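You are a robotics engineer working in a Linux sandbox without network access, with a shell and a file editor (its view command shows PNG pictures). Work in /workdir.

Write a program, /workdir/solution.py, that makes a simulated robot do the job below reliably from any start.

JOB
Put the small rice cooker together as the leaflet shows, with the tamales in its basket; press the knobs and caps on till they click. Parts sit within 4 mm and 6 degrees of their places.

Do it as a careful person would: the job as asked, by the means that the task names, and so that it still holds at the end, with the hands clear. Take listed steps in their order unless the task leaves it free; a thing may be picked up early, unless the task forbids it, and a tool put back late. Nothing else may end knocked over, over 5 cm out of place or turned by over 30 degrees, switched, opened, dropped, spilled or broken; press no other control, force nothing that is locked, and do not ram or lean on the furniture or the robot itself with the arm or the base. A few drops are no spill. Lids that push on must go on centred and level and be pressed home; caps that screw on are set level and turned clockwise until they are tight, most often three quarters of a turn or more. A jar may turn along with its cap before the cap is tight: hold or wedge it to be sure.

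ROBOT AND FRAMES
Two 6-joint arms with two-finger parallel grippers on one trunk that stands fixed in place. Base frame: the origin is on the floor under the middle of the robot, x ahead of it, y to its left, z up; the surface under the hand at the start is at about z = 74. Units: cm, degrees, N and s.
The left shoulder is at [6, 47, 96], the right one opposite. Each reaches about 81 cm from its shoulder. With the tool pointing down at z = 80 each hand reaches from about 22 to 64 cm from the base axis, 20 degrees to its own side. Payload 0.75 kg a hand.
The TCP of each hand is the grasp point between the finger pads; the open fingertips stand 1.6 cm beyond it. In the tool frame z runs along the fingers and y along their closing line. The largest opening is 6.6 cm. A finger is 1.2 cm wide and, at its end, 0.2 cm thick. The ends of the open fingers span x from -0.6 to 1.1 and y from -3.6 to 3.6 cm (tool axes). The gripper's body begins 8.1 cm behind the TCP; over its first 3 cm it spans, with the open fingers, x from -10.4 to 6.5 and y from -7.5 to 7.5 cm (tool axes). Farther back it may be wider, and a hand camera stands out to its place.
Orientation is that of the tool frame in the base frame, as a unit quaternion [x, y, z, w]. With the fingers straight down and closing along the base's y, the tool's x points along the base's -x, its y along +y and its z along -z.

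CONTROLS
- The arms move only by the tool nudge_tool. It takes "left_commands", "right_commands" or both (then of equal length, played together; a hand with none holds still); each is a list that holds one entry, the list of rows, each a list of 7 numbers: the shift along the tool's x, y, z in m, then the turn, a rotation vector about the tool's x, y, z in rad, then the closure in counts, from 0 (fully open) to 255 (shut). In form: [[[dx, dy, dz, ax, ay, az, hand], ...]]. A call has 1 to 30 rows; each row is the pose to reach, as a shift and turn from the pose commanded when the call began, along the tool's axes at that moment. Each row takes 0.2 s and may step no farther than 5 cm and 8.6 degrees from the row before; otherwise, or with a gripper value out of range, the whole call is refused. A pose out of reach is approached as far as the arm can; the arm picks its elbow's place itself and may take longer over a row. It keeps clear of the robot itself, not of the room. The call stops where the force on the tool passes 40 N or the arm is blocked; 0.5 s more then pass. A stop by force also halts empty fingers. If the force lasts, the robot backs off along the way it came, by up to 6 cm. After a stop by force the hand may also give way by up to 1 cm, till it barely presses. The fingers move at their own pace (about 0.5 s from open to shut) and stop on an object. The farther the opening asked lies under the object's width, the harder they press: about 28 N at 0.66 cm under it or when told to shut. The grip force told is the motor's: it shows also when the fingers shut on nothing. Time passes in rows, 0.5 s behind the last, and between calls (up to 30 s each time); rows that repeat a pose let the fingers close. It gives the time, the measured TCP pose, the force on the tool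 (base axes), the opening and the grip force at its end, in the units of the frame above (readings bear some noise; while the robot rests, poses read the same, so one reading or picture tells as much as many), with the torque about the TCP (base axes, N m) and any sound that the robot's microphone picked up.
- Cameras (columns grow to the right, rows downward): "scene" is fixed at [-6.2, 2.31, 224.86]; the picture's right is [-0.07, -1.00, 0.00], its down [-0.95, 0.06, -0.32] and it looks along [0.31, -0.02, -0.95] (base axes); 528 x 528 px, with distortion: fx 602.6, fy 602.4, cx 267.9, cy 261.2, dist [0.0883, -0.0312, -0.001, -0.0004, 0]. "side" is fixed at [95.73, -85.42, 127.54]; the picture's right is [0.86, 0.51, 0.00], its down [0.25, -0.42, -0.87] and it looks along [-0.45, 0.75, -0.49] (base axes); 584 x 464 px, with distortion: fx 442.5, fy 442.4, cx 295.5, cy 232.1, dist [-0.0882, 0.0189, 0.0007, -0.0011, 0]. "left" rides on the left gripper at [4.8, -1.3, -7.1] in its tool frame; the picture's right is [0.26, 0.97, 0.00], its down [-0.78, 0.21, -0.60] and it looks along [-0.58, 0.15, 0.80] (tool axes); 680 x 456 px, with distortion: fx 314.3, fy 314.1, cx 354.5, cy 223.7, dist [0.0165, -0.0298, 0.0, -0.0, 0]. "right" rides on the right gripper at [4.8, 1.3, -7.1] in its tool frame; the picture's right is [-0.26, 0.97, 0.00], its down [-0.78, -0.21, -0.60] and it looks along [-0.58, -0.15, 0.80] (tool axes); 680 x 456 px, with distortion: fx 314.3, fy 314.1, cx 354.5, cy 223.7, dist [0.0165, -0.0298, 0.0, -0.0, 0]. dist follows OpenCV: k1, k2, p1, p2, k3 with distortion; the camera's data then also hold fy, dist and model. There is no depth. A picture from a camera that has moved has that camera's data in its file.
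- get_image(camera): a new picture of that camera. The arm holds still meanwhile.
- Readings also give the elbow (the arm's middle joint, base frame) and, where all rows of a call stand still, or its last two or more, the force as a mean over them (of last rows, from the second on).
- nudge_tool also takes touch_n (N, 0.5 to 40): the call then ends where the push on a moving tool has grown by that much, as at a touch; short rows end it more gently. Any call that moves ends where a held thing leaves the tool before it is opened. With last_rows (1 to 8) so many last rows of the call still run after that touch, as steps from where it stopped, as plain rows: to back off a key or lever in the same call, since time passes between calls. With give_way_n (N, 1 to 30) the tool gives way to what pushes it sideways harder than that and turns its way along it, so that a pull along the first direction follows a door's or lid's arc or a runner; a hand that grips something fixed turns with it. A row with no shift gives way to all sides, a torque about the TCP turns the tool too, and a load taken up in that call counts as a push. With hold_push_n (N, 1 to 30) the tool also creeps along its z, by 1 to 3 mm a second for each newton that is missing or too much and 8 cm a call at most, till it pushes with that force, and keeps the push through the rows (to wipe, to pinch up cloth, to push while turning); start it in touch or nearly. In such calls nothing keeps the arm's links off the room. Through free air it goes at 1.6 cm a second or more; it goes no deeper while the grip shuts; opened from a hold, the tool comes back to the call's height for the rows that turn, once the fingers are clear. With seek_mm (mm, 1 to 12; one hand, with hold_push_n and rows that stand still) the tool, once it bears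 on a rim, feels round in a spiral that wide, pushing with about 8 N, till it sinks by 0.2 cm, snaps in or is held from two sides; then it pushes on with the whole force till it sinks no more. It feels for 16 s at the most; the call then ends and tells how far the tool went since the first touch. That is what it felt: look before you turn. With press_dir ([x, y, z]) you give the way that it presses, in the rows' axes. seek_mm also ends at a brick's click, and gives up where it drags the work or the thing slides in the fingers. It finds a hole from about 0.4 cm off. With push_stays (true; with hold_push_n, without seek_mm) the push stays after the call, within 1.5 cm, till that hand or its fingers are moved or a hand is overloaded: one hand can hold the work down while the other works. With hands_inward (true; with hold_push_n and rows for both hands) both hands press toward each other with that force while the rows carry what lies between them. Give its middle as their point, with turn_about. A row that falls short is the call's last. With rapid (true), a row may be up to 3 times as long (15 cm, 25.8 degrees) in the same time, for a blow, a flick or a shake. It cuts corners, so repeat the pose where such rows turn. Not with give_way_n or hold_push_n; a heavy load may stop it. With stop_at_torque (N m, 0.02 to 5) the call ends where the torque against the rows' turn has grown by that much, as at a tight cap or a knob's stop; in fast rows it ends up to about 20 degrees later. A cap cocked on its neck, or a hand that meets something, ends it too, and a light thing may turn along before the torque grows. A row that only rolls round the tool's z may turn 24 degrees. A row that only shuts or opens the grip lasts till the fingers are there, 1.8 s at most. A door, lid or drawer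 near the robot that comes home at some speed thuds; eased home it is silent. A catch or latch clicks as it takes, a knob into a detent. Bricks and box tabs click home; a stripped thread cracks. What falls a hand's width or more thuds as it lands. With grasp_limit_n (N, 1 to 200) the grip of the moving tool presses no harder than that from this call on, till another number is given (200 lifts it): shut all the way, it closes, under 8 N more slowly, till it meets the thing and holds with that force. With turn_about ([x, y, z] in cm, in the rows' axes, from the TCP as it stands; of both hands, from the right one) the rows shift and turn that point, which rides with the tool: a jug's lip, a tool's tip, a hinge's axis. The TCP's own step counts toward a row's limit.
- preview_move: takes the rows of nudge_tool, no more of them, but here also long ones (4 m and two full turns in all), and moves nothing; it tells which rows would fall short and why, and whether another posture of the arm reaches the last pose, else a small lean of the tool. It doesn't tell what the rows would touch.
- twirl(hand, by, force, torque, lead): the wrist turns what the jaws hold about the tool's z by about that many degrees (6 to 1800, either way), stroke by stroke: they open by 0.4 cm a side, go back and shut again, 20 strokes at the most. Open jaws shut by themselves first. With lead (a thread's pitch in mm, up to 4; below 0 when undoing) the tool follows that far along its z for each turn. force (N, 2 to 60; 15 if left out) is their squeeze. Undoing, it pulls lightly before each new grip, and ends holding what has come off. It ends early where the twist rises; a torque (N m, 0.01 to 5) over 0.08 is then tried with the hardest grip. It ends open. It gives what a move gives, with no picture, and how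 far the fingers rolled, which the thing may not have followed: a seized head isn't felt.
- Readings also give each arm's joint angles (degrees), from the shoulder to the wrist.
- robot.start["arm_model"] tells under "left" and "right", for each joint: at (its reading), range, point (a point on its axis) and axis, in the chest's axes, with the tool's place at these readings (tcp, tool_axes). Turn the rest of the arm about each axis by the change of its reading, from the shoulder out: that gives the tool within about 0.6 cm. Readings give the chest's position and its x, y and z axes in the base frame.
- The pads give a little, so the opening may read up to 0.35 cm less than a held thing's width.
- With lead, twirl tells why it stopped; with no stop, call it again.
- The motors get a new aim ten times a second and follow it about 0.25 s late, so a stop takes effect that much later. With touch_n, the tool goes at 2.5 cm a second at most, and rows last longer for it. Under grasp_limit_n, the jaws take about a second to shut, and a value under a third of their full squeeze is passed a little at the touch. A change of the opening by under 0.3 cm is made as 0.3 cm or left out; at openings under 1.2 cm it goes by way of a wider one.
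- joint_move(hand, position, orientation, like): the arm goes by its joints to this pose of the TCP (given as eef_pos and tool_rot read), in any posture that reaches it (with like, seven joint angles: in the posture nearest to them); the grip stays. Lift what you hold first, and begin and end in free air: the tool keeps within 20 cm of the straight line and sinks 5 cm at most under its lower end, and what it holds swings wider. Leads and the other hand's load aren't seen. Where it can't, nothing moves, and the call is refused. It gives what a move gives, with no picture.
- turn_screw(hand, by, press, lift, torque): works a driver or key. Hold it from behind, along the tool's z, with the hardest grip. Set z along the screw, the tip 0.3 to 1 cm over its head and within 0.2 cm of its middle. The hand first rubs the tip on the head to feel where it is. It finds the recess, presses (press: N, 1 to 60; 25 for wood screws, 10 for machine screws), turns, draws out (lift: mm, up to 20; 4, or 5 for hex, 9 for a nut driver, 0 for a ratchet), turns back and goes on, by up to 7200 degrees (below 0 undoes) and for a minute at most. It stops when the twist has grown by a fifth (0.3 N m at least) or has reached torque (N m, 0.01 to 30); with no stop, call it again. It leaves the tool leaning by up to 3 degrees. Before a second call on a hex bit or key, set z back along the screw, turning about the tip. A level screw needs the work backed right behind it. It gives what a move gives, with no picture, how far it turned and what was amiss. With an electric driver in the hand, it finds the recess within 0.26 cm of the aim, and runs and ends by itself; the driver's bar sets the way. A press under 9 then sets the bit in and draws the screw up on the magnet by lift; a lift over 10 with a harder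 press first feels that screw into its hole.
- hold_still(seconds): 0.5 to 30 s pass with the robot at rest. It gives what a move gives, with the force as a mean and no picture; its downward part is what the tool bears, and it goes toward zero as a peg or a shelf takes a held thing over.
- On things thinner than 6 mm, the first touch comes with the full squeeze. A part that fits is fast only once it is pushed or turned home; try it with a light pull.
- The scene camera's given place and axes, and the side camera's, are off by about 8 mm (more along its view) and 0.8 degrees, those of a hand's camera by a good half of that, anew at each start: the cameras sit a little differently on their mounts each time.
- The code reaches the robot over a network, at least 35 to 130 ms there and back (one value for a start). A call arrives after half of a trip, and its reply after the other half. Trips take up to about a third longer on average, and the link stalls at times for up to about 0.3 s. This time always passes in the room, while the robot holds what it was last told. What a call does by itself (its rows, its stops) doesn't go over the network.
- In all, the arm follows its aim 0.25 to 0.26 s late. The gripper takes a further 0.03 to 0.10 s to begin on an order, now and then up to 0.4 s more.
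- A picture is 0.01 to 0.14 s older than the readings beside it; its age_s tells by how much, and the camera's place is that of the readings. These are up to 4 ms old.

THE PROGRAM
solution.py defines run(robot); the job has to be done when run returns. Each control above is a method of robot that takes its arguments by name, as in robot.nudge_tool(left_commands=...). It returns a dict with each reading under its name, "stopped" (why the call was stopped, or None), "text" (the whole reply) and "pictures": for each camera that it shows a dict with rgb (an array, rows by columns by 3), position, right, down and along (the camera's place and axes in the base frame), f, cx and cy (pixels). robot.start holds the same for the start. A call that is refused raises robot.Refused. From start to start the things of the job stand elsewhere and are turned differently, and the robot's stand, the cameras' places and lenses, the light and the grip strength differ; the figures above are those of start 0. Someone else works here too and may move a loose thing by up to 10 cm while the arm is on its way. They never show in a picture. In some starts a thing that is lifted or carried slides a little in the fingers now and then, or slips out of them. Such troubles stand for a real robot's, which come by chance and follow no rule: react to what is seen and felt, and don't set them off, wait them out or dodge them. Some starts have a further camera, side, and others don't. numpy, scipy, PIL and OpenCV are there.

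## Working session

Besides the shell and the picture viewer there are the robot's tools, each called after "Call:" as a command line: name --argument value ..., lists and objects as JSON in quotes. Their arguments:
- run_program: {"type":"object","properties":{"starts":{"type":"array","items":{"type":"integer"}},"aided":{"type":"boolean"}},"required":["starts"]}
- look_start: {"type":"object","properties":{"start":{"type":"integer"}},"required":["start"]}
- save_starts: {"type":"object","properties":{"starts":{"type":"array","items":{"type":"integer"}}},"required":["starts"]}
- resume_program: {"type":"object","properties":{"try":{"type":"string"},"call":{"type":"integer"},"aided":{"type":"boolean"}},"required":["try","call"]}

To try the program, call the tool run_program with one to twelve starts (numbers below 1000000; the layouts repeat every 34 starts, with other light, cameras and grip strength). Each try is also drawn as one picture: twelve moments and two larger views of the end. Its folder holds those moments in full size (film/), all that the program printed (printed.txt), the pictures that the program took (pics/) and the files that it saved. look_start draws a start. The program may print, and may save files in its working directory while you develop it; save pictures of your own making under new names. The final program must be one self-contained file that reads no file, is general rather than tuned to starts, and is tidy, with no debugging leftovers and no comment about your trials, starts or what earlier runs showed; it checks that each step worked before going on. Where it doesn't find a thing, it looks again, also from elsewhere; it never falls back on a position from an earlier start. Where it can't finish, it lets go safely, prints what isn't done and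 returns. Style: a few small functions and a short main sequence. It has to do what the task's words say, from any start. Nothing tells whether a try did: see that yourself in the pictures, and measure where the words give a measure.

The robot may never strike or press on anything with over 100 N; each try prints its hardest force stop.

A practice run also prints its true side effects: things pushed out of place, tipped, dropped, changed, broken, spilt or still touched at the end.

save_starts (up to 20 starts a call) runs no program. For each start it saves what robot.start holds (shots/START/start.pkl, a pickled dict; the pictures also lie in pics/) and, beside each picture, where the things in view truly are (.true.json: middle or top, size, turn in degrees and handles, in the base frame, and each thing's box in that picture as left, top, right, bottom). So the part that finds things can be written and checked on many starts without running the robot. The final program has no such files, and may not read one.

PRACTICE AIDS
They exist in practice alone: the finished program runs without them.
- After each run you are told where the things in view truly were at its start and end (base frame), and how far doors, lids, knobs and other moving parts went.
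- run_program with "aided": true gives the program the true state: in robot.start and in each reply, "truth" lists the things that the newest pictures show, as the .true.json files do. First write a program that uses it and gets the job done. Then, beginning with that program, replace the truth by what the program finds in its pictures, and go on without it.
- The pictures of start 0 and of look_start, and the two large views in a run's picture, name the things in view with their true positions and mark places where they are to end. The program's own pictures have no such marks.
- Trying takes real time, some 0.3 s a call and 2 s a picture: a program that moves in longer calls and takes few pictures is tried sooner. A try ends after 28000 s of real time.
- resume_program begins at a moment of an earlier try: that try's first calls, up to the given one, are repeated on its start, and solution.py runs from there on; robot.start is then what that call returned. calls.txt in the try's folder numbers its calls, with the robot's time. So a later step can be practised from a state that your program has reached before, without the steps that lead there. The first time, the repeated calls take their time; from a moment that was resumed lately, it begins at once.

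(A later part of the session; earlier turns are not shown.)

```bash
cd /workdir; cat src/i_job.py
```

```text
# ---------------------------------------------------------------- handling

# A part, the one that bears it, its place on that and its turn against the body; the height over that place
# where it has to find its way in, the height where it is clear of everything, and whether it clicks.
Step = namedtuple("Step", "name base offset yaw entry clear click")
STEPS = (
    Step("timer knob", "body", (-2.6, -12.9, 4.04), 0, 0.78, 0.9, True),
    Step("button cap", "body", (2.6, -12.9, 4.04), 0, 0.78, 0.9, True),
    Step("pot", "body", (0, 0, 3.98), 0, 7.45, 7.6, False),
    Step("basket", "pot", (0, 0, 8.63), 0, 0.6, 0.8, False),
    Step("tamale", "basket", (0, 4.24, 1.2), 0, 0.0, 0.5, False),
    Step("tamale", "basket", (0, -4.24, 1.2), 0, 0.0, 0.5, False),
    Step("tamale", "basket", (0, 0, 1.2), 0, 0.0, 0.5, False),
    Step("inner lid", "basket", (0, 0, 4.28), 0, 0.7, 0.8, False),
    Step("outer lid", "inner lid", (0, 0, 0.2), 0, 2.0, 4.2, False),
    Step("float valve", "outer lid", (-5.5, 0, 1.15), 0, 1.22, 1.3, False),
    Step("vent cap", "outer lid", (5.5, 0, 2.4), 0, 0.9, 1.2, True),
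    Step("lid knob", "inner lid", (0, 0, 4.2), 0, 0.9, 1.0, True),
    Step("paddle holder", "body", (9.3, -8.4, 3.95), 0, 4.45, 4.5, False),
    Step("drip cup", "body", (-9.3, -8.4, 5.22), 0, 3.18, 3.2, False),
    Step("paddle", "paddle holder", (0, 0, 0.45), 47.9, 5.65, 5.8, False),
)
HOVER = 2.4
TURNABLE = ("basket", "outer lid")
ROLLS = (-14, 14, -28, 28)

# Where a part is tried, three times a look, relative to where it is believed to go in.
PECKS = np.vstack([np.zeros((2, 3)), turn(EZ, 137.5 * np.arange(16)) @ EX * np.linspace(0.08, 0.25, 16)[:, None]])


def ideal(step):
    """The part's place in the body's frame."""
    below = next((ideal(other) for other in STEPS if other.name == step.base), np.eye(4))
    return below @ upright(step.offset, step.yaw)


def seat(things, step, trueness=0.0):
    """Where the part belongs: on its base as that now sits or, with more trueness, as that ought to sit."""
    base, body = (next(thing for thing in things if thing.name == name) for name in (step.base, "body"))
    axes = body.pose[:3, :3]
    if step.base in TURNABLE:
        axes = axes @ turn(EZ, wrap(heading((inv(body.pose) @ base.pose)[:3, 0]), KINDS[step.base].period))
    pose = frame(base.pose[:3, 3], axes) @ upright(step.offset, step.yaw)
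    return twisted(pose, twist_between(pose, body.pose @ ideal(step)) * trueness * [1, 1, 0, 0, 0, 1])


def variants(step):
    """The poses, relative to the seat, in which the part may be let go, and how little each is liked."""
    turns = [upright((0, 0, 0), yaw) for yaw in range(0, 360, KINDS[step.name].period or 10)]
    if step.name == "tamale":
        return [(frame(drop * EZ, turn(EX, lean)) @ pose, abs(lean) / 7)
                for pose in turns for lean, drop in ((0, 0.4), (7, 0.2), (-7, 0.2), (14, 0.25), (-14, 0.25))]
    if step.name == "paddle":
        return [(pose @ upright((0, 0, 0), skew), abs(skew) / 4) for pose in turns for skew in (0, 12, -12)]
    return [(shifted(pose, 0.4 * EZ * (step.name == "pot")), 0.0) for pose in turns]


def misfit(part, goal):
    """How far the part's middle is aside from and above the goal, how far it tilts and how far it is turned."""
    local, kind = inv(goal) @ part.pose, KINDS[part.name]
    x, y, z = apply(local, kind.height / 2 * EZ)
    yaw = abs(wrap(heading(local[:3, 0]), kind.period)) if kind.period else 0.0
    return np.array([np.hypot(x, y), abs(z - kind.height / 2), angle(local[:3, 2], EZ), yaw])


def fault(things, part, turn_allowed=6.0):
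    """How far the part is off its seat; 1 is as far as is allowed."""
    if part.step.click or part.parent is None:
        return 0.0 if part.clicked else np.inf
    allowed = np.array([0.4, 0.45, 2.6 if part.name in BIG else 6, turn_allowed])
    truenesses = (0, 0.9) if part.name in WATCHED and part.name != "paddle" else (0,)
    return max((misfit(part, seat(things, part.step, trueness)) / allowed).max() for trueness in truenesses)


def tool_goal(arm, target, rise=0.0):
    """The tool pose that brings the held part, as it now sits in the fingers, over the target."""
    part, target = arm.held, shifted(target, rise * EZ)
    held = inv(arm.tool.pose) @ part.pose
    if not KINDS[part.name].period:
        target = target @ upright((0, 0, 0), heading((arm.grasp @ held)[:3, 0]))
    return target @ inv(held)


def loose_parts(cell):
    return [thing for thing in cell.things if thing.parent is None and thing.name not in ("body", *FIXTURES)]


def holding(arm):
    return arm.held is not None and arm.opening > HOLDS[arm.held.name].width / 2


def opening_for(cell, part, move):
    """As wide an opening as there is room for round the part."""
    hold, q = HOLDS[part.name], move.arm.solve(part.pose @ move.grasp)
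    openings = np.minimum(hold.width + np.maximum([3.0, 2.0, 1.4, 0], SNUG if part.cramped else hold.room), WIDEST)
    rooms = np.array([gaps(*move.arm.balls(q, opening), cell.things, min(lowest(part.name, part.pose), TABLE + 0.4))
                      for opening in openings])
    return openings[np.argmax(rooms > min(0.3, rooms[-1] - 0.05))]


def see_table(cell):
    """Sees from overhead that the big loose things are still where they were."""
    view = cell.view()
    for thing in cell.named("body") + loose_parts(cell):
        share, amount = view.support(thing, cell.things, 2.5)
        note("overhead", thing.name, round(share, 2), round(amount)) if amount > 110 and share < 0.45 else 0  # DBG
        if amount > 110 and share < 0.3:
            cell.lost.add(thing)
    if cell.lost:
        raise Trouble("something has been moved")


def reach_for(cell, part, move):
    """Brings the open fingers round the part, seeing on the way that it and its neighbours are still where they were."""
    arm, planned = move.arm, part.pose
    cell.withdraw(arm.partner)
    arm.set_fingers(opening_for(cell, part, move))
    cell.travel(arm, arm.solve(part.pose @ move.grasp @ frame(-BACK_OFF * EZ)))
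    if len(part.failures) < 4:
        see_table(cell)
    for close in (False, True):
        view = cell.view(arm)
        share = cell.track([view], part, ROLLS if part.name == "paddle" and part.pose[2, 2] < 0.7 else ())
        if part.name in TURNABLE and not close:
            cell.orient([view], part)
        check("pick", cell, part, share, [view])  # DBG
        if share < (FAINT if part.name == "tamale" else FAIR):
            cell.lost.add(part)
            raise Trouble(f"the {part.name} is not where it was")
        cell.refresh([view])
        if np.linalg.norm(twist_between(planned, part.pose) / spread(1.5, 12)) > 1:
            raise Trouble(f"the {part.name} stands otherwise than was thought")
        for _ in range(3):
            lag, force = arm.lag(part.pose @ move.grasp), arm.reading("contact_force")[2]
            if 0.6 < lag[2] < 3 and force > 15:
                raise Trouble(f"something keeps the hand from the {part.name}")
            if np.linalg.norm(lag) > 0.22 and not (0 < lag[2] < 0.6 and force > 9):
                arm.move(part.pose @ move.grasp)


def grip(cell, part, move):
    """Shuts the fingers on the part, which from then on rides with them."""
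    arm, width, opening = move.arm, HOLDS[part.name].width, move.arm.opening
    cell.lost.add(part)
    arm.set_fingers(0, grasp_limit_n=5 if part.name == "tamale" else 200)
    note("grip", arm.opening, arm.reading("finger_force"), arm.lag(part.pose @ move.grasp), arm.reading("contact_force"))  # DBG
    if not -0.6 < arm.opening - width < 0.3 or arm.opening < width / 2:
        arm.set_fingers(opening)
        raise Trouble(f"the fingers missed the {part.name}")
    aside = apply(inv(arm.tool.pose) @ part.pose @ move.grasp, PAD)[1]
    arm.pinch.local, arm.held, arm.grasp, arm.clicked, arm.snags = frame(PAD), part, move.grasp, False, 0
    cell.attach(part, arm.pinch, spread(0.02, 0.1))
    part.local, part.cramped = shifted(part.local, -aside * EY), False
    cell.belief.doubt(arm.pinch, spread(0.1, 1.5 if part.name in WATCHED else 0.7))


def lift_up(cell, arm, height):
    lifted = shifted(arm.tool.pose, height * EZ)
    for _ in range(3):
        arm.move(lifted)
        if arm.lag(lifted)[2] > -0.8:
            break
    examine(cell, arm, [cell.view(arm)])


def examine(cell, arm, views):
    """Sees how the part sits in the fingers, allowing for more and more of a slide."""
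    part, best = arm.held, (-1, None)
    before = cell.belief.save()
    for scale, slide in ((1, 0), (4, 0), (4, 0.8), (4, 1.6), (4, 2.4)):
        arm.pinch.local = shifted(arm.pinch.local, -slide * arm.tool.pose[2, :3] * [1, 0, 1])
        cell.belief.doubt(arm.pinch, scale * spread((0.1, 0.03, 0.1), 1.2 if part.name in BIG else (0.4, 1, 0.4)), 1)
        share = cell.track(views, part) - 0.015 * scale - 0.05 * (slide > 0)
        best = max(best, (share, cell.belief.save()), key=lambda option: option[0])
        cell.belief.restore(before)
        if share > SURE:
            break
    cell.belief.restore(best[1])
    cell.refresh(views)
    check("held", cell, part, best[0], views)  # DBG
    if best[0] < 0.25 or not holding(arm):
        raise Trouble(f"the {part.name} has slipped")


def watch(cell, arm):
    """Takes a hand to where its camera sees the whole cooker."""
    x, y, _ = cell.named("body")[0].pose[:3, 3]
    cell.travel(arm, spot(arm, x - 13, y * arm.side + 22, 105, -62, 30))
    if arm.opening < WIDEST - 0.3:
        arm.set_fingers(WIDEST)


def watch_blade(cell, paddle):
    """Takes a hand to where its camera sees the seated paddle's blade aslant, which shows best how it is turned."""
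    away = cell.named("body")[0].pose[:3, :3] @ turn(EZ, -107) @ EX
    pose = frame((*(paddle.pose[:3, 3] + 15 * away)[:2], 105), pointing(heading(-away), 25))
    arm = min(cell.arms, key=lambda arm: strain(arm.solve(pose)))
    for hand in (arm.partner, arm):
        cell.withdraw(hand)
    arm.set_fingers(WIDEST)
    cell.travel(arm, arm.solve(pose))
    return arm


def see_cooker(cell, step, views):
    """Sees anew where the body, the step's base and the lid are, as far as they show; they may have been pushed a little."""
    for thing in cell.things:
        if thing.name == "body" or thing.parent and thing.name in (step.base, "outer lid") and thing.step is not step:
            amount = max(view.support(thing, cell.things)[1] for view in views)
            if amount > (40 if step.name in BIG else 6):
                yaw = 0.15 if thing.name == "body" else 1.5 * (thing.name in TURNABLE)
                cell.belief.doubt(thing, spread((0.055, 0.055, 0.007), (0.02, 0.02, yaw)), 1)
                share = cell.track(views, thing)
                note("cooker", thing.name, round(share, 2), round(amount))  # DBG
                if share < FAIR and amount > 80:
                    cell.lost |= {thing, *cell.named("body")}
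                    raise Trouble(f"the {thing.name} is not where it was")


def look_over(cell, step, eyes):
    """Sees how the first of the hands holds its part over the cooker."""
    views = [cell.view(eye) for eye in eyes]
    see_cooker(cell, step, views)
    examine(cell, eyes[0], views)
    check("over", cell, eyes[0].held, 0, views, step)  # DBG


def peck(cell, arm, goal, entry):
    """Comes down lightly on the entry, from just above. Tells whether the part has gone in; if not, rises again."""
    arm.move(shifted(goal, (entry + 0.3) * EZ), 0.3)
    free, aim, bent = arm.reading("contact_force")[2], shifted(goal, (entry - 0.6) * EZ), 0
    if free > 16:
        cell.lost.add(cell.named("body")[0])
        raise Trouble(f"something is in the way of the {arm.held.name}")
    for _ in range(3):
        arm.move(aim, 0.2)
        note("peck", arm.lag(goal), "of", entry, "F", free, arm.reading("contact_force"))  # DBG
        if arm.lag(aim)[2] < 0.3:
            return True
        bent += arm.solve(aim) - arm.q
        if arm.reading("contact_force")[2] > free + 3:
            break
    arm.arrived = arm.q + bent
    arm.move(shifted(goal, (entry + 0.9) * EZ), 0.3)
    note("risen", arm.lag(goal) - entry * EZ)  # DBG
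    return False


def press_home(arm, goal):
    """Pushes harder and harder, as long as the part is well in, till it clicks."""
    for force in (8, 15, 21, 27):
        if not arm.clicked and arm.lag(goal)[2] < (0.6 if force == 8 else 0.4):
            arm.push(force)
            note("push", force, arm.lag(goal), arm.reading("contact_force"))  # DBG
    arm.push(0)
    return arm.clicked


def insert(cell, step, arm, variant, eyes):
    """Lines the held part up from above, always ending on the way down, and tries round till it goes in."""
    def goal(rise=0.0):
        return tool_goal(arm, seat(cell.things, step, 0.5 * (step.name == "tamale")) @ variant, rise)

    entry, refusals = step.entry - variant[2, 3], 0
    for offsets in PECKS.reshape(-1, 3, 3):
        for rise in (step.clear + 1.2, max(entry, 0) + 0.9):
            look_over(cell, step, eyes)
            arm.move(goal(rise), 0.3)
        for offset in offsets:
            if entry <= 0 or peck(cell, arm, shifted(goal(), offset), entry):
                for _ in range(3):
                    if arm.lag(goal())[2] > 0.2 and not arm.clicked and arm.reading("contact_force")[2] < 18:
                        arm.move(goal(), 0.3)
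                check("down", cell, arm.held, 0, [], step)  # DBG
                if press_home(arm, goal()) if step.click else arm.lag(goal())[2] < 0.45:
                    return
                refusals += 1
                break
        arm.move(goal(step.clear + HOVER))
        cell.belief.doubt(arm.pinch, spread(0.03, (0.3, 3, 0.3)), 1)
        cell.belief.doubt(cell.named("body")[0], spread((0.1, 0.1, 0), (0, 0, 0.7)) * (step.base == "body"), 1)
        if refusals > 1:
            break
    cell.lost.add(cell.named("body")[0])
    raise Trouble(f"the {step.name} does not go in")


def settle(cell, step, arm, variant, eyes):
    """Shifts the held part within the play of its seat till it is seen to sit well."""
    for allowed in (0.12, 0.13, 0.14, 0.16, 0.18, 0.2, 0.25, np.inf):
        look_over(cell, step, eyes)
        target = seat(cell.things, step, 0.5 * (step.name != "paddle")) @ variant
        if np.all(misfit(arm.held, target) < allowed * np.array([1, 2.2, 15, 11])):
            break
        for rise in (0.4, 0.0):
            arm.move(tool_goal(arm, target, rise), 0.2)


def inspect(cell, part, eyes):
    """Sees how a part that was let go has come to sit, and how its loose neighbours do."""
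    views = [cell.view(eye) for eye in eyes]
    see_cooker(cell, part.step, views)
    for thing in [part] + [other for other in cell.named(part.name) if other is not part and other.parent]:
        cell.belief.doubt(thing, spread((0.1, 0.1, 0.01), (0.1, 0.1, 1.5 * (KINDS[part.name].period > 0))), 1)
        share = cell.track(views, thing, ROLLS if thing.name == "paddle" else ())
< truncated lines 306-415 >
...ing.parent or thing.name == "body") and thing in cell.things and see_again(cell, thing)):
            cell.search(thing)
            if thing.step and thing.pose[2, 3] > TABLE + 3 and misfit(thing, seat(cell.things, thing.step))[0] < 9:
                cell.attach(thing, cell.named(thing.step.base)[0], spread(0.2, 1.5))


def views_of_cooker(cell):
    for arm in cell.arms:
        watch(cell, arm)
    views = [cell.view(arm) for arm in cell.arms]
    cell.refresh(views)
    return views


def see_again(cell, thing):
    """Looks from both sides for the body, or a part on it, near where it is believed to be."""
    views = views_of_cooker(cell)
    cell.belief.doubt(thing, spread(0.7, 4), 1)
    share = cell.track(views, thing, np.outer(range(8, 49, 8), (1, -1)).ravel().tolist() if KINDS[thing.name].period else ())
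    check("inspect", cell, thing, share, views)  # DBG
    if share > (FAIR if thing.parent else SURE):
        cell.lost.discard(thing)
    return thing not in cell.lost


# ---------------------------------------------------------------- what to do next

# A part and its move, how far to lift it first, and whether it is engaged in its seat already.
Errand = namedtuple("Errand", "part move lift engaged")
AWKWARD = 9.0


def lift_of(part):
    return part.step.clear + 1 if part.parent else 4.5 if part.name == "paddle" else 2.0


def awkwardness(pose):
    """How badly the body stands for the arms; up to 1 will do."""
    x, y = pose[..., 0, 3], pose[..., 1, 3]
    askew = wrap(heading(pose[..., :3, 0]) + 90 - 2 * y - 8 * np.sign(y))
    return np.max([(np.hypot(x - 6, 47 - np.abs(y)) - 57) / 9.5, (48 - x) / 12, np.abs(y) / 14, np.abs(askew) / 60], 0)


def finished(pose):
    """The big pieces of the finished cooker in this pose."""
    return [Thing("body", pose)] + [Thing(step.name, pose @ ideal(step)) for step in STEPS if step.name in BIG]


def strands(cell, pose, margin, crowded=False):
    """Whether the finished cooker, within the margin of this pose, would keep the arms from a part that is free else."""
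    def cost(part, things):
        gone = ["body", *itertools.takewhile(part.name.__ne__, (step.name for step in STEPS))]
        crowd = [thing for thing in cell.others(part) if crowded and thing.name not in gone]
        return np.min(first_costs(cell.arms, part, lift_of(part), things + crowd))

    ways = {part: (part.pose[:3, 3] - pose[:3, 3]) * [1, 1, 0] for part in loose_parts(cell)}
    return any(cost(part, finished(shifted(pose, margin * unit(way)))) > 4 > cost(part, [])
               for part, way in ways.items() if np.linalg.norm(way) < 24)


def clear_away(cell, part, rests, ghosts=()):
    """An errand that takes the part to one of the rests, an early one rather, or None."""
    others, targets = cell.others(part), [(rest, 0.003 * i) for i, rest in enumerate(rests)]
    first = first_costs(cell.arms, part, lift_of(part), others)
    move = best_move(cell.arms, part.name, grasps(part.name)[0], first, targets, HOVER, [*others, *ghosts])
    return Errand(part, move._replace(final=False), lift_of(part), False) if move.cost < AWKWARD else None


def stroke(cell, body, way, others):
    """An errand that drags the body as far through these poses as one grasp allows, or None."""
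    (holds, dislike), errand = grasps("body"), None
    worst = np.array(first_costs(cell.arms, body, 1, others))
    for pose in way[1:]:
        for arm, costs in zip(cell.arms, worst):
            ok = costs < 3
            costs[ok] = np.maximum(costs[ok], dislike[ok] + grasp_costs(arm, "body", pose, holds[ok], 1, others))
        if worst.min() < 3:
            side, i = np.unravel_index(worst.argmin(), worst.shape)
            errand = Errand(body, Move(worst.min(), cell.arms[side], holds[i], pose, False), 0, False)
    return errand


def stands(cell, body, others):
    """Better poses for the body, best first, each with the things that are in the way of sliding it there."""
    steps = np.mgrid[-7:8, -7:8, -11:12].reshape(3, -1).T
    poses = upright(body.pose[:3, 3] + steps * [1.5, 1.5, 0], heading(body.pose[:3, 0]) + 15 * steps[:, 2])
    ways = (np.rint(np.linspace(0, steps, 12)).astype(int) - steps[0]) @ [15 * 23, 23, 1]
    (points, radii), foot = body.shape.skin, body.shape.corners[body.shape.corners[:, 2] < 1]
    rooms = np.array([np.concatenate([gaps(apply(batch, points), radii, [thing], 0) for batch in np.split(poses, 15)])
                      for thing in others])
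    blocks = rooms[:, ways].min(1) < np.minimum(rooms[:, ways[0]] - 0.1, 1.2)
    troubles = [9 if thing.name in FIXTURES or np.min(first_costs(cell.arms, thing, lift_of(thing), cell.others(thing))) > 6
                else 0.3 + 0.3 * (thing.name in (*BIG, *TOP_HEAVY)) for thing in others]
    mats = on_mats(cell.mats, apply(poses, foot)).sum(1)
    averted = np.sign(sum(thing.pose[1, 3] for thing in cell.named("tamale"))) * wrap(heading(poses[:, :3, 0]) + 90) < -20
    costs = (awkwardness(poses) + troubles @ blocks + 0.15 * (mats[ways].max(0) - mats[ways[0]]) - 0.1 * rooms.min(0).clip(1.2)
             + np.linalg.norm(steps * [0.03, 0.03, 0.02], axis=1) + 0.3 * averted)
    good = (awkwardness(poses) < max(awkwardness(body.pose) - 0.2, 0.88)) & steps.any(1)
    costs = np.where(good & (apply(poses, foot)[..., 0].min(1) > cell.bounds[0, 0] - 3), costs, 9).reshape(-1, 23)
    good = (costs < 5) & (costs <= np.sort(costs)[:, 2:3])
    return [(poses[i], list(itertools.compress(others, blocks[:, i]))) for i in sorted(np.flatnonzero(good), key=costs.item)]


def bring_round(cell):
    """An errand toward standing the empty body better, if it is too far, faces away or shuts a part off; else None."""
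    body = cell.named("body")[0]
    if body.placings > 11 or any(thing.parent for thing in cell.things if thing.name in BIG):
        return None
    if awkwardness(body.pose) < 1 and not strands(cell, body.pose, 0.5):
        return None
    others, body.placings = [thing for thing in cell.things if not thing.rides_on(body)], body.placings + 1
    for margin, (pose, blockers) in itertools.product((1.5, 0.5), stands(cell, body, others)):
        if awkwardness(pose) > 1 or not (strands(cell, pose, margin) or strands(cell, pose, margin, True)):
            way = [twisted(body.pose, share * twist_between(body.pose, pose)) for share in np.linspace(0, 1, 9)]
            ghosts = [Thing("body", stop) for stop in way[1:-1]] + finished(pose)
            errand = stroke(cell, body, way, [thing for thing in others if thing not in blockers])
            if errand and blockers:
                errand = clear_away(cell, blockers[0], cell.rests(blockers[0], blockers[0].pose[:2, 3], ghosts), ghosts)
            if errand:
                note("stand", pose[:2, 3], heading(pose[:3, 0]).round(), [thing.name for thing in blockers])  # DBG
                return errand
    body.placings = np.inf


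def onward(cell, step, part, things, rests):
    """The next errand for a part on its way to its seat."""
    goal = seat(cell.things, step)
    engaged = bool(part.parent) and part.name in WATCHED and np.all(misfit(part, goal) < (1, 0.3, 8, 20))
    lift = lift_of(part) if not engaged else 0.8 if part.name == "tamale" else 0.2
    targets = [(goal @ pose, cost) for pose, cost in variants(step)
               if not engaged or angle((goal @ pose)[:3, 0], part.pose[:3, 0]) < 25]
    move = plan(cell.arms, part, lift, targets, 0.5 if engaged else step.clear + HOVER, things, [] if engaged else rests)
    return Errand(part, move, lift, engaged)


def make_room(cell, step, errand):
    """An errand that takes a loose thing out of the way of this one, if that helps; else this one."""
    part, places = errand.part, np.array([errand.part.pose[:3, 3], seat(cell.things, step)[:3, 3], (cell.bounds[0, 0] + 4, 0, TABLE)])
    near = sorted((thing.shape.distance(apply(inv(thing.pose), places)).min(), i, thing)
                  for i, thing in enumerate(loose_parts(cell)) if thing is not part)
    for *_, blocker in near[:6]:
        things = [thing for thing in cell.others(part) if thing is not blocker]
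        freed = onward(cell, step, part, things, cell.rests(part)[:60])
        if freed.move.cost < min(AWKWARD, errand.move.cost - 2):
            arm, grasp = freed.move.arm, freed.move.grasp[None]
            rests = [rest for rest in cell.rests(blocker, blocker.pose[:2, 3]) if sum(
                grasp_costs(arm, part.name, pose, grasp, rise, [Thing(blocker.name, rest)])[0]
                for pose, rise in ((part.pose, freed.lift), (freed.move.target, HOVER))) < freed.move.cost + 0.2]
            if first := clear_away(cell, blocker, rests):
                return first
    return errand


def next_errand(cell, step):
    """What to take up next, and where to put it, to get on with the step."""
    parts = [part for part in cell.things if part.step is step] or [part for part in cell.named(step.name) if not part.step]
    for name, found in (("body", cell.named("body")), (step.name, parts)):
        if not found:
            cell.lost = {Thing(name, upright((50, 0, TABLE)))}
            raise Trouble(f"the {name} has not been seen yet")
    if errand := bring_round(cell):
        return errand
    errands = [onward(cell, step, part, cell.others(part), []) for part in parts]
    errand = min(errands, key=lambda errand: errand.move.cost)
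    if errand.move.cost > 3 and not errand.engaged:
        errands = [onward(cell, step, part, cell.others(part), cell.rests(part)) for part in parts]
        errand = min(errands, key=lambda errand: errand.move.cost)
    errand = make_room(cell, step, errand) if errand.move.cost > AWKWARD and not errand.engaged else errand
    if errand.move.arm is None:
        cell.lost.add(errand.part)
        errand.part.placings, errand.part.cramped = errand.part.placings + 2, True
        raise Trouble(f"no arm can take the {step.name} to its place")
    return errand


def suited_target(cell, arm, targets, rise):
    """Of the (pose, cost) targets, the one that suits the way in which the held part has come to sit in the fingers."""
    part = arm.held
    move = best_move([arm], part.name, (inv(part.pose) @ arm.tool.pose)[None], [np.zeros(1)], targets, rise, cell.others(part))
    if move.arm is None:
        raise Trouble(f"the {part.name} is held the wrong way")
    return move.target


def topple(cell, arm):
    """Lets a tamale that was taken up standing on its narrow side go aslant, so that it comes to lie flat."""
    arm.move(shifted(arm.tool.pose, 2 * EZ))
    rolls = [frame(2.7 * EZ, turn(EX, roll)) @ frame(-1.14 * EZ) for roll in (52, -52)]
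    targets = [(rest @ roll, 0.003 * i) for i, rest in enumerate(cell.rests(arm.held)[:300]) for roll in rolls]
    part, target = arm.held, suited_target(cell, arm, targets, HOVER)
    carry(cell, arm, target)
    cell.lost.add(part)


def advance(cell, step):
    """Runs one errand toward getting the step done."""
    part, move, lift, engaged = next_errand(cell, step)
    part.step, variant = step if move.final else part.step, inv(seat(cell.things, step)) @ move.target
    note("plan", part.name, move.arm.name, round(move.cost, 2), move.final or (move.target[:2, 3].round(), heading(move.target[:3, 0]).round()), "engaged" * int(engaged), "tilt", angle(move.grasp[:3, 2], -EZ).round(), "lean", angle(variant[:3, 2], EZ).round(), variant[2, 3].round(1), move.grasp[0, 3].round(1), "roll", np.degrees(np.arcsin(move.grasp[2, 1])).round())  # DBG
    part.failures.append(move)
    reach_for(cell, part, move)
    grip(cell, part, move)
    if part.name == "body":
        drag(cell, move.arm, move.target)
    elif part.name == "tamale" and move.arm.opening < 2.5:
        topple(cell, move.arm)
    else:
        lift_up(cell, move.arm, lift)
        if move.final and part.name == "paddle" and not engaged:
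            targets = [(seat(cell.things, step) @ pose, cost) for pose, cost in variants(step)]
            variant = inv(seat(cell.things, step)) @ suited_target(cell, move.arm, targets, step.clear + HOVER)
        place(cell, step, move.arm, variant, engaged) if move.final else carry(cell, move.arm, move.target)
    part.failures.pop()


def seated(cell):
    return {part.step: part for part in cell.things if part.step and part.parent and part not in cell.lost}


def pending(cell):
    """The steps that are still to do. A part that is nearly right is corrected a few times, unless it is covered."""
    done = seated(cell)
    top = max((i for i, step in enumerate(STEPS) if step in done and step.name in (*BIG, "lid knob")), default=0)

    def good(part):
        laden = any(other.parent is part for other in cell.things)
        allowed = 0.55 + 0.08 * part.placings + laden * (0.25 if part.name == "outer lid" else 0.7)
        return fault(cell.things, part, 2.8 if part.name in TURNABLE else 6) <= (2.5 if part.placings > 4 else allowed)

    return [step for i, step in enumerate(STEPS) if step not in done or i >= top and not good(done[step])]


def review(cell):
    """Looks the finished cooker over from both sides. Tells which steps have come undone."""
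    with contextlib.suppress(Trouble):
        views = views_of_cooker(cell)
        for part in seated(cell).values():
            shares = [share for share, amount in (view.support(part, cell.things, 2.5) for view in views) if amount > 25]
            if max(shares, default=1) < FAIR:
                cell.lost.add(part)
    return pending(cell)


def assemble(cell):
    """Works through the steps, with as many errands and fresh attempts as each takes."""
    attempts, troubled = Counter(), False
    while steps := pending(cell) or review(cell):
        attempts[steps[0]] += 1
        if attempts[steps[0]] > 24:
            raise Trouble(f"the {steps[0].name} could not be put in its place")
        try:
            recover(cell) if troubled or cell.lost else advance(cell, steps[0])
            troubled = False
            checkpoint(cell)  # DBG
        except Trouble as trouble:
            note("TROUBLE", trouble)  # DBG
            troubled = True


def stand_clear(cell, arm):
    """Leaves nothing in the hand, and takes it away from the things."""
    for _ in range(5):
        with contextlib.suppress(Trouble):
            free_hand(cell, arm)
            return cell.withdraw(arm)


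def report(cell):
    done = seated(cell)
    undone = [step.name for step in STEPS
              if step not in done or done[step].placings > 4 and fault(cell.things, done[step]) > 1]
    print(f"Not done, or not well in place: {', '.join(undone)}." if undone else "The rice cooker is put together.")


def run(robot):
    cell = Cell(robot)
    cell = resumed(cell)  # DBG
    try:
        cell.survey()
        checkpoint(cell)  # DBG
        assemble(cell)
    except Exception as error:
        print(f"Giving up: {error}")
        traceback.print_exc(file=__import__("sys").stdout)  # DBG
    for arm in cell.arms:
        stand_clear(cell, arm)
    report(cell)
```

```bash
cd /workdir; sed -n 296,420p src/i_job.py
```

```text
            arm.move(tool_goal(arm, target, rise), 0.2)


def inspect(cell, part, eyes):
    """Sees how a part that was let go has come to sit, and how its loose neighbours do."""
    views = [cell.view(eye) for eye in eyes]
    see_cooker(cell, part.step, views)
    for thing in [part] + [other for other in cell.named(part.name) if other is not part and other.parent]:
        cell.belief.doubt(thing, spread((0.1, 0.1, 0.01), (0.1, 0.1, 1.5 * (KINDS[part.name].period > 0))), 1)
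        share = cell.track(views, thing, ROLLS if thing.name == "paddle" else ())
        if thing.name in TURNABLE:
            cell.orient(views, thing)
        _, above, tilt, _ = misfit(thing, seat(cell.things, thing.step))
        check("placed", cell, thing, share, views, thing.step)  # DBG
        if share < FAIR and thing is part and not part.clicked:
            raise Trouble(f"the {part.name} is not to be seen in its place")
        if above < 0.25 and tilt < (1.6 if part.name in BIG else 3) and part.name != "paddle":
            cell.belief.level(thing, part.step.offset[2])
    cell.refresh(views)
    cell.lost.discard(part)
    check("final", cell, part, fault(cell.things, part), [], part.step)  # DBG


def place(cell, step, arm, variant, engaged):
    """Puts the held part in its seat unless it is engaged there, lets go of it and looks how it has come to sit."""
    part, eyes = arm.held, [arm, arm.partner] if step.name in WATCHED else [arm]
    if not engaged:
        cell.travel(arm, arm.solve(tool_goal(arm, seat(cell.things, step) @ variant, step.clear + HOVER)))
    for eye in eyes[1:]:
        watch(cell, eye)
    if not engaged:
        insert(cell, step, arm, variant, eyes)
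    if step.name in WATCHED:
        settle(cell, step, arm, variant, eyes)
    goal = seat(cell.things, step)
    x, y, _ = (inv(goal) @ part.pose)[:3, 3] * (step.name in WATCHED)
    part.parent, part.local = None, goal @ upright((x, y, 0), heading((inv(goal) @ part.pose)[:3, 0]))
    cell.attach(part, cell.named(step.base)[0], spread((0.15, 0.15, 0.2), 2) if not step.click else spread(0.05, 0.5))
    part.clicked, part.placings = step.click, part.placings + 1
    let_go(arm)
    if step.name in BIG:
        watch(cell, arm)
    inspect(cell, part, [watch_blade(cell, part)] if step.name == "paddle" else eyes)


def let_go(arm):
    """Opens the fingers, wider if they lean and the part may roll, and backs off."""
    hold, arm.held = HOLDS[arm.held.name], None
    arm.set_fingers(hold.width + hold.room + 3 * abs(arm.tool.pose[2, 1]))
    arm.move(arm.tool.pose @ frame(-BACK_OFF * EZ))


def put_down(cell, arm, target):
    """Lowers the held part to the target on the table, and lets go of it."""
    part = arm.held
    with contextlib.suppress(Trouble):
        arm.move(tool_goal(arm, target, 0.8))
        for _ in range(3):
            if arm.lag(tool_goal(arm, target))[2] > 0.15 and arm.reading("contact_force")[2] < 9:
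                arm.move(tool_goal(arm, target, -0.1), 0.2)
    cell.put(part, twisted(target, twist_between(target, part.pose) * [1, 1, 0, 0, 0, 1]))
    let_go(arm)


def carry(cell, arm, target):
    """Takes the held part to a place on the table."""
    cell.travel(arm, arm.solve(tool_goal(arm, target, HOVER)))
    with contextlib.suppress(Trouble):
        examine(cell, arm, [cell.view(arm)])
    put_down(cell, arm, target)


def drag(cell, arm, target):
    """Slides the body, which is too heavy to be carried, toward the target as far as it follows."""
    body, start, opening = arm.held, arm.held.pose, arm.opening
    way = twist_between(start, target) * [1, 1, 0, 0, 0, 1]
    with contextlib.suppress(Trouble):
        for share in np.linspace(0, 1, int(np.linalg.norm(way * [1, 1, 0, 0, 0, 9]) / 2.5) + 2)[1:]:
            goal = tool_goal(arm, twisted(start, share * way), 0.2)
            arm.move(goal, 0.25)
            note("drag", round(share, 2), arm.lag(goal), arm.reading("contact_force"), arm.opening)  # DBG
            if np.linalg.norm(arm.lag(goal)) > 2.5 or abs(arm.opening - opening) > 0.35:
                break
    cell.put(body, twisted(start, twist_between(start, body.pose) * [1, 1, 0, 0, 0, 1]))
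    cell.lost.add(body)
    let_go(arm)


def free_hand(cell, arm):
    """Puts down what the hand holds, as a last resort right below it, and backs out from among the things."""
    part, arm.snags = arm.held, arm.snags + 1
    arm.set_fingers(0 if part else max(arm.opening, 1))
    if holding(arm) and arm.snags < 4:
        grasp = np.array([arm.grasp, inv(part.pose) @ arm.tool.pose])
        rest = min(cell.rests(part), default=part.pose, key=lambda rest: grasp_costs(
            arm, part.name, rest, grasp, HOVER, cell.others(part)).clip(0, 50).sum())
        if cell.clearance(arm, arm.q[None])[0] < 0.5:
            arm.move(shifted(arm.tool.pose, 3 * EZ))
        carry(cell, arm, rest)
    elif holding(arm):
        with contextlib.suppress(Trouble):
            while lowest(part.name, part.pose) > TABLE + 0.2 and arm.reading("contact_force")[2] < 9:
                arm.move(shifted(arm.tool.pose, -0.7 * EZ))
    elif not part and cell.clearance(arm, arm.q[None])[0] < 1:
        with contextlib.suppress(Trouble):
            arm.move(arm.tool.pose @ frame(-BACK_OFF * EZ))
    if arm.held:
        below = part.step and misfit(part, seat(cell.things, part.step))[0] < 2
        part.parent, part.local = None, seat(cell.things, part.step) if below else upright((*part.pose[:2, 3], TABLE))
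        cell.attach(part, cell.named(part.step.base)[0] if below else None, spread(0.3, 3))
        cell.lost.add(part)
        let_go(arm)


def recover(cell):
    """After trouble: frees the hands and finds what was lost sight of, on the cooker or on the table."""
    for arm in cell.arms:
        free_hand(cell, arm)
    for thing in sorted(cell.lost, key=lambda thing: (thing.name != "body", thing.name)):
        if not ((thing.parent or thing.name == "body") and thing in cell.things and see_again(cell, thing)):
            cell.search(thing)
            if thing.step and thing.pose[2, 3] > TABLE + 3 and misfit(thing, seat(cell.things, thing.step))[0] < 9:
                cell.attach(thing, cell.named(thing.step.base)[0], spread(0.2, 1.5))
```

```bash
cd /workdir; cat dev/score.py; cat dev/m1.py; cat dev/dbg.py; cat dev/ed.py; cat dev/lg.sh
```

```text
"""true errors of the parts against their bases, from an aided log: score.py RUN [trace start name]"""
import sys,glob,pickle,numpy as np
N={'small cooker body':'body','small inner pot':'pot','steamer basket':'basket','rice paddle':'paddle'}
def rot(a): a=np.radians(a); return np.array([[np.cos(a),-np.sin(a),0],[np.sin(a),np.cos(a),0],[0,0,1]])
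def wrap(a,p): return (a+p/2)%p-p/2
# centre offsets in the base's frame
P={'timer knob':('body',(-2.6,-12.9,-.8),0),'button cap':('body',(2.6,-12.9,-.9),0),'pot':('body',(0,0,3.0),0),'basket':('pot',(0,0,6.4),180),'tamale':('basket',(0,4.24,-.1),180),
'inner lid':('basket',(0,0,4.4),0),'outer lid':('inner lid',(0,0,-.4),360),'float valve':('outer lid',(-5.5,0,.5),0),'vent cap':('outer lid',(5.5,0,1.3),0),'lid knob':('inner lid',(0,0,2.7),0),
'paddle holder':('body',(9.3,-8.4,1.2),0),'drip cup':('body',(-9.3,-8.4,1.9),0),'paddle':('paddle holder',(0,0,6.0),180)}
def errors(T):
    """T: name -> list of truth"""
    out={}; b=T['body'][0]
    for n,(base,off,per) in P.items():
        if n not in T or base not in T: continue
        B=T[base][0]; c=np.array(B['centre'])+(rot(b['yaw'])@[.15,2.7,0] if base=='body' else 0); yaw=B['yaw'] if base in('basket','outer lid') else b['yaw']
        for x in T[n]:
            d=rot(yaw).T@(x['centre']-c); k=n
            if n=='tamale': l=int(np.clip(round(d[1]/4.24),-1,1)); d=d-np.array(off)*[1,l,1]; k='tamale%d'%l
            else: d=d-off
            if np.linalg.norm(d)<2.5: out[k]=(d,wrap(x['yaw']-yaw-47.9*(n=='paddle'),per) if per else 0,x['tilt'])
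    return out
def states(log):
    T={}
    for i,(n,k,o,t) in enumerate(log):
        now={}
        for x in o.get('truth') or []: now.setdefault(N.get(x['name'],x['name']),[]).append(x)
        T.update(now); yield i,T,now
if __name__=='__main__':
  for run in sorted(glob.glob('/workdir/runs/%s_start%s'%(sys.argv[1],sys.argv[2] if len(sys.argv)>2 else '*'))):
    if not __import__('os').path.exists(run+'/log.pkl'): continue
    log=pickle.load(open(run+'/log.pkl','rb')); E={}; last=None
    for i,T,now in states(log):
        if 'body' not in T: continue
        e={k:v for k,v in errors(T).items() if k.rstrip('-01') in now and P[k.rstrip('-01')][0] in now}; E.update(e)
        if len(sys.argv)>3:
            s=' '.join('%s(%.1f %.1f %.1f|%d T%d)'%(k[:2]+k[-2:],*v[0],v[1],v[2]) for k,v in e.items() if k.rstrip('-01') in sys.argv[3].split(','))
            if s and s!=last: print(i,s); last=s
    print(run.split('start')[1].ljust(4),len(E),' '.join('%s %.1f%s%s'%(k[:2]+k[-1],10*np.linalg.norm(v[0]),'/%d'%v[1] if abs(v[1])>2.5 else '','/T%d'%v[2] if v[2]>1 else '') for k,v in E.items() if np.linalg.norm(v[0])>.25 or abs(v[1])>2.5 or v[2]>1))
def resumed(cell):
    if RESUME: cell,_=restore(RESUME,cell.robot); Cell.survey=lambda s:None
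    return cell
real_run=run
def run(robot):
    r=Rec(robot); STATE['robot']=r
    if RESUME: Cell.__init__=lambda s,robot:setattr(s,'robot',robot)
    try: real_run(r); r.get_image(camera='scene')
    except Exception: traceback.print_exc(file=__import__('sys').stdout)
    r.save(); print('\n'*2500)
RESUME=None
_next=next_errand; _recover=recover
def limited(f):
    def g(cell,*a):
        if len(cell.robot.log)>1150: raise RuntimeError('call limit')
        return f(cell,*a)
    return g
next_errand=limited(_next); recover=limited(_recover)
STOP=0
if STOP:
    all_pending=pending
    def pending(cell): return [s for s in all_pending(cell) if STEPS.index(s)<STOP]
NAMES={'small cooker body':'body','small inner pot':'pot','steamer basket':'basket','rice paddle':'paddle'}
STATE={'robot':None,'n':0,'truth':[]}
def note(*a):
    r=STATE['robot']; print('[%d]'%(len(r.log)-1+STATE.get('base',0) if r else 0),*a)
def dbg_draw(view,things,focus):
    im=view.rgb[:,:,::-1].copy(); im[view.free==0]=im[view.free==0]//4*3+np.uint8([40,0,0])
    for t in things:
        _,px,n,w=view.outline(t,things)
        for p,ww in zip(px,w): cv2.circle(im,tuple(np.int32(p*16)),12,(255,0,255) if t is focus else (0,255,255),-1,cv2.LINE_AA,4)
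    return im[::-1,::-1]
def true_of(thing):
    L=STATE['robot'].log; c=apply(thing.pose,(0,0,KINDS[thing.name].height/2 if thing.name!='inner lid' else 2.6))
    for n,k,o,t in L[::-1]:
        m=[x for x in o.get('truth') or [] if NAMES.get(x['name'],x['name'])==thing.name]
        if m:
            x=min(m,key=lambda x:np.linalg.norm(c-x['centre'])); p=np.array(x['centre'])
            if thing.name=='body': p=p+turn(EZ,x['yaw'])@[.15,2.7,0]
            return p,c,x
    return None,c,None
def check(tag,cell,part,share,views,step=None):
    p,c,x=true_of(part); s=''
    if step:
        L=inv(seat(cell.things,step))@part.pose; _,_,t,y=misfit(part,seat(cell.things,step)); s+=' off %s t%.1f y%.1f'%(L[:3,3],t,y)
    if p is not None and (views or tag=='final'):
        ref=cell.named(step.base if step else 'body')[0]; pb,cb,xb=true_of(ref)
        if pb is not None: s+=' | err %s T%.0f'%(((c-cb)-(p-pb))@cell.named('body')[0].pose[:3,:3],x['tilt'])+(' dy%.0f'%wrap(heading(part.pose[:3,0])-x['yaw']-heading(cell.named('body')[0].pose[:3,0])+true_of(cell.named('body')[0])[2]['yaw'],180) if KINDS[part.name].period else '')+(' z%.1f'%(x['foot_top_z'][0]-xb['foot_top_z'][0]) if step else '')
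    if part.parent and not isinstance(part.parent,Thing):
        w=twist_between(frame(PAD),part.parent.local); s+=' hand %s %s'%(w[:3],np.degrees(w[3:]).round(1))
    note(tag,part.name,'%.2f'%share+('/%.2f'%tint(views,part,cell.things) if views else ''),s)
    if views:
        STATE['n']=len(STATE['robot'].log)-1+STATE.get('base',0)
        cv2.imwrite('d%03d_%s.jpg'%(STATE['n'],tag),np.hstack([dbg_draw(v,cell.things,part) for v in views if v.rgb.shape[0]==456]))
def checkpoint(cell,extra=None):
    name=str(len(cell.robot.log)-1+STATE.get('base',0)); r=cell.robot; cell.robot=None; keep=[a.reply for a in cell.arms]
    for a in cell.arms: a.robot=None; a.reply={k:v for k,v in a.reply.items() if k!='pictures'}
    import io
    class P(pickle.Pickler):
        def persistent_id(s,o):
            if isinstance(o,type) and o.__name__ in('Cell','Arm','Joints','Node','Thing','Belief'): return ('c',o.__name__)
            if isinstance(o,Step): return ('t',STEPS.index(o))
            if isinstance(o,type) and o.__name__=='Move': return ('c','Move')
            if isinstance(o,Shape): return ('s',[k for k,v in SHAPES.items() if v is o][0])
    with open('ck_%s.pkl'%name,'wb') as f: P(f).dump((cell,len(r.log)-1+STATE.get('base',0),extra))
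    cell.robot=r
    for a in cell.arms: a.robot=r
    note('checkpoint',name,'t=%.0f'%max(a.reply['t'] for a in cell.arms))
def restore(path,robot):
    class U(pickle.Unpickler):
        def persistent_load(s,i): return globals()[i[1]] if i[0]=='c' else STEPS[i[1]] if i[0]=='t' else SHAPES[i[1]]
    cell,STATE['base'],extra=U(open(path,'rb')).load(); cell.robot=robot
    for a in cell.arms: a.robot=robot
    return cell,extra
Thing.cramped=False
def sub(p,*pairs):
    p='/workdir/src/'+p if '/' not in p else p; s=open(p).read()
    for a,b in zip(pairs[::2],pairs[1::2]):
        assert s.count(a)==1,(p,a,s.count(a)); s=s.replace(a,b)
    open(p,'w').write(s)
def between(p,a,b,new):
    """replaces from the start of a up to the start of b"""
    p='/workdir/src/'+p if '/' not in p else p; s=open(p).read(); i=s.index(a); j=s.index(b,i) if b else len(s)
    open(p,'w').write(s[:i]+new+s[j:])
#!/bin/bash
# lg.sh run from to
grep -v '^$' runs/$1/printed.txt | awk -v a=$2 -v b=$3 '{n=substr($1,2,length($1)-2)+0; if(n>=a&&n<=b)print}' | sed -E 's/ +/ /g; s/\[ /[/g; s/ \]/]/g' | cut -c1-${4:-170}
```

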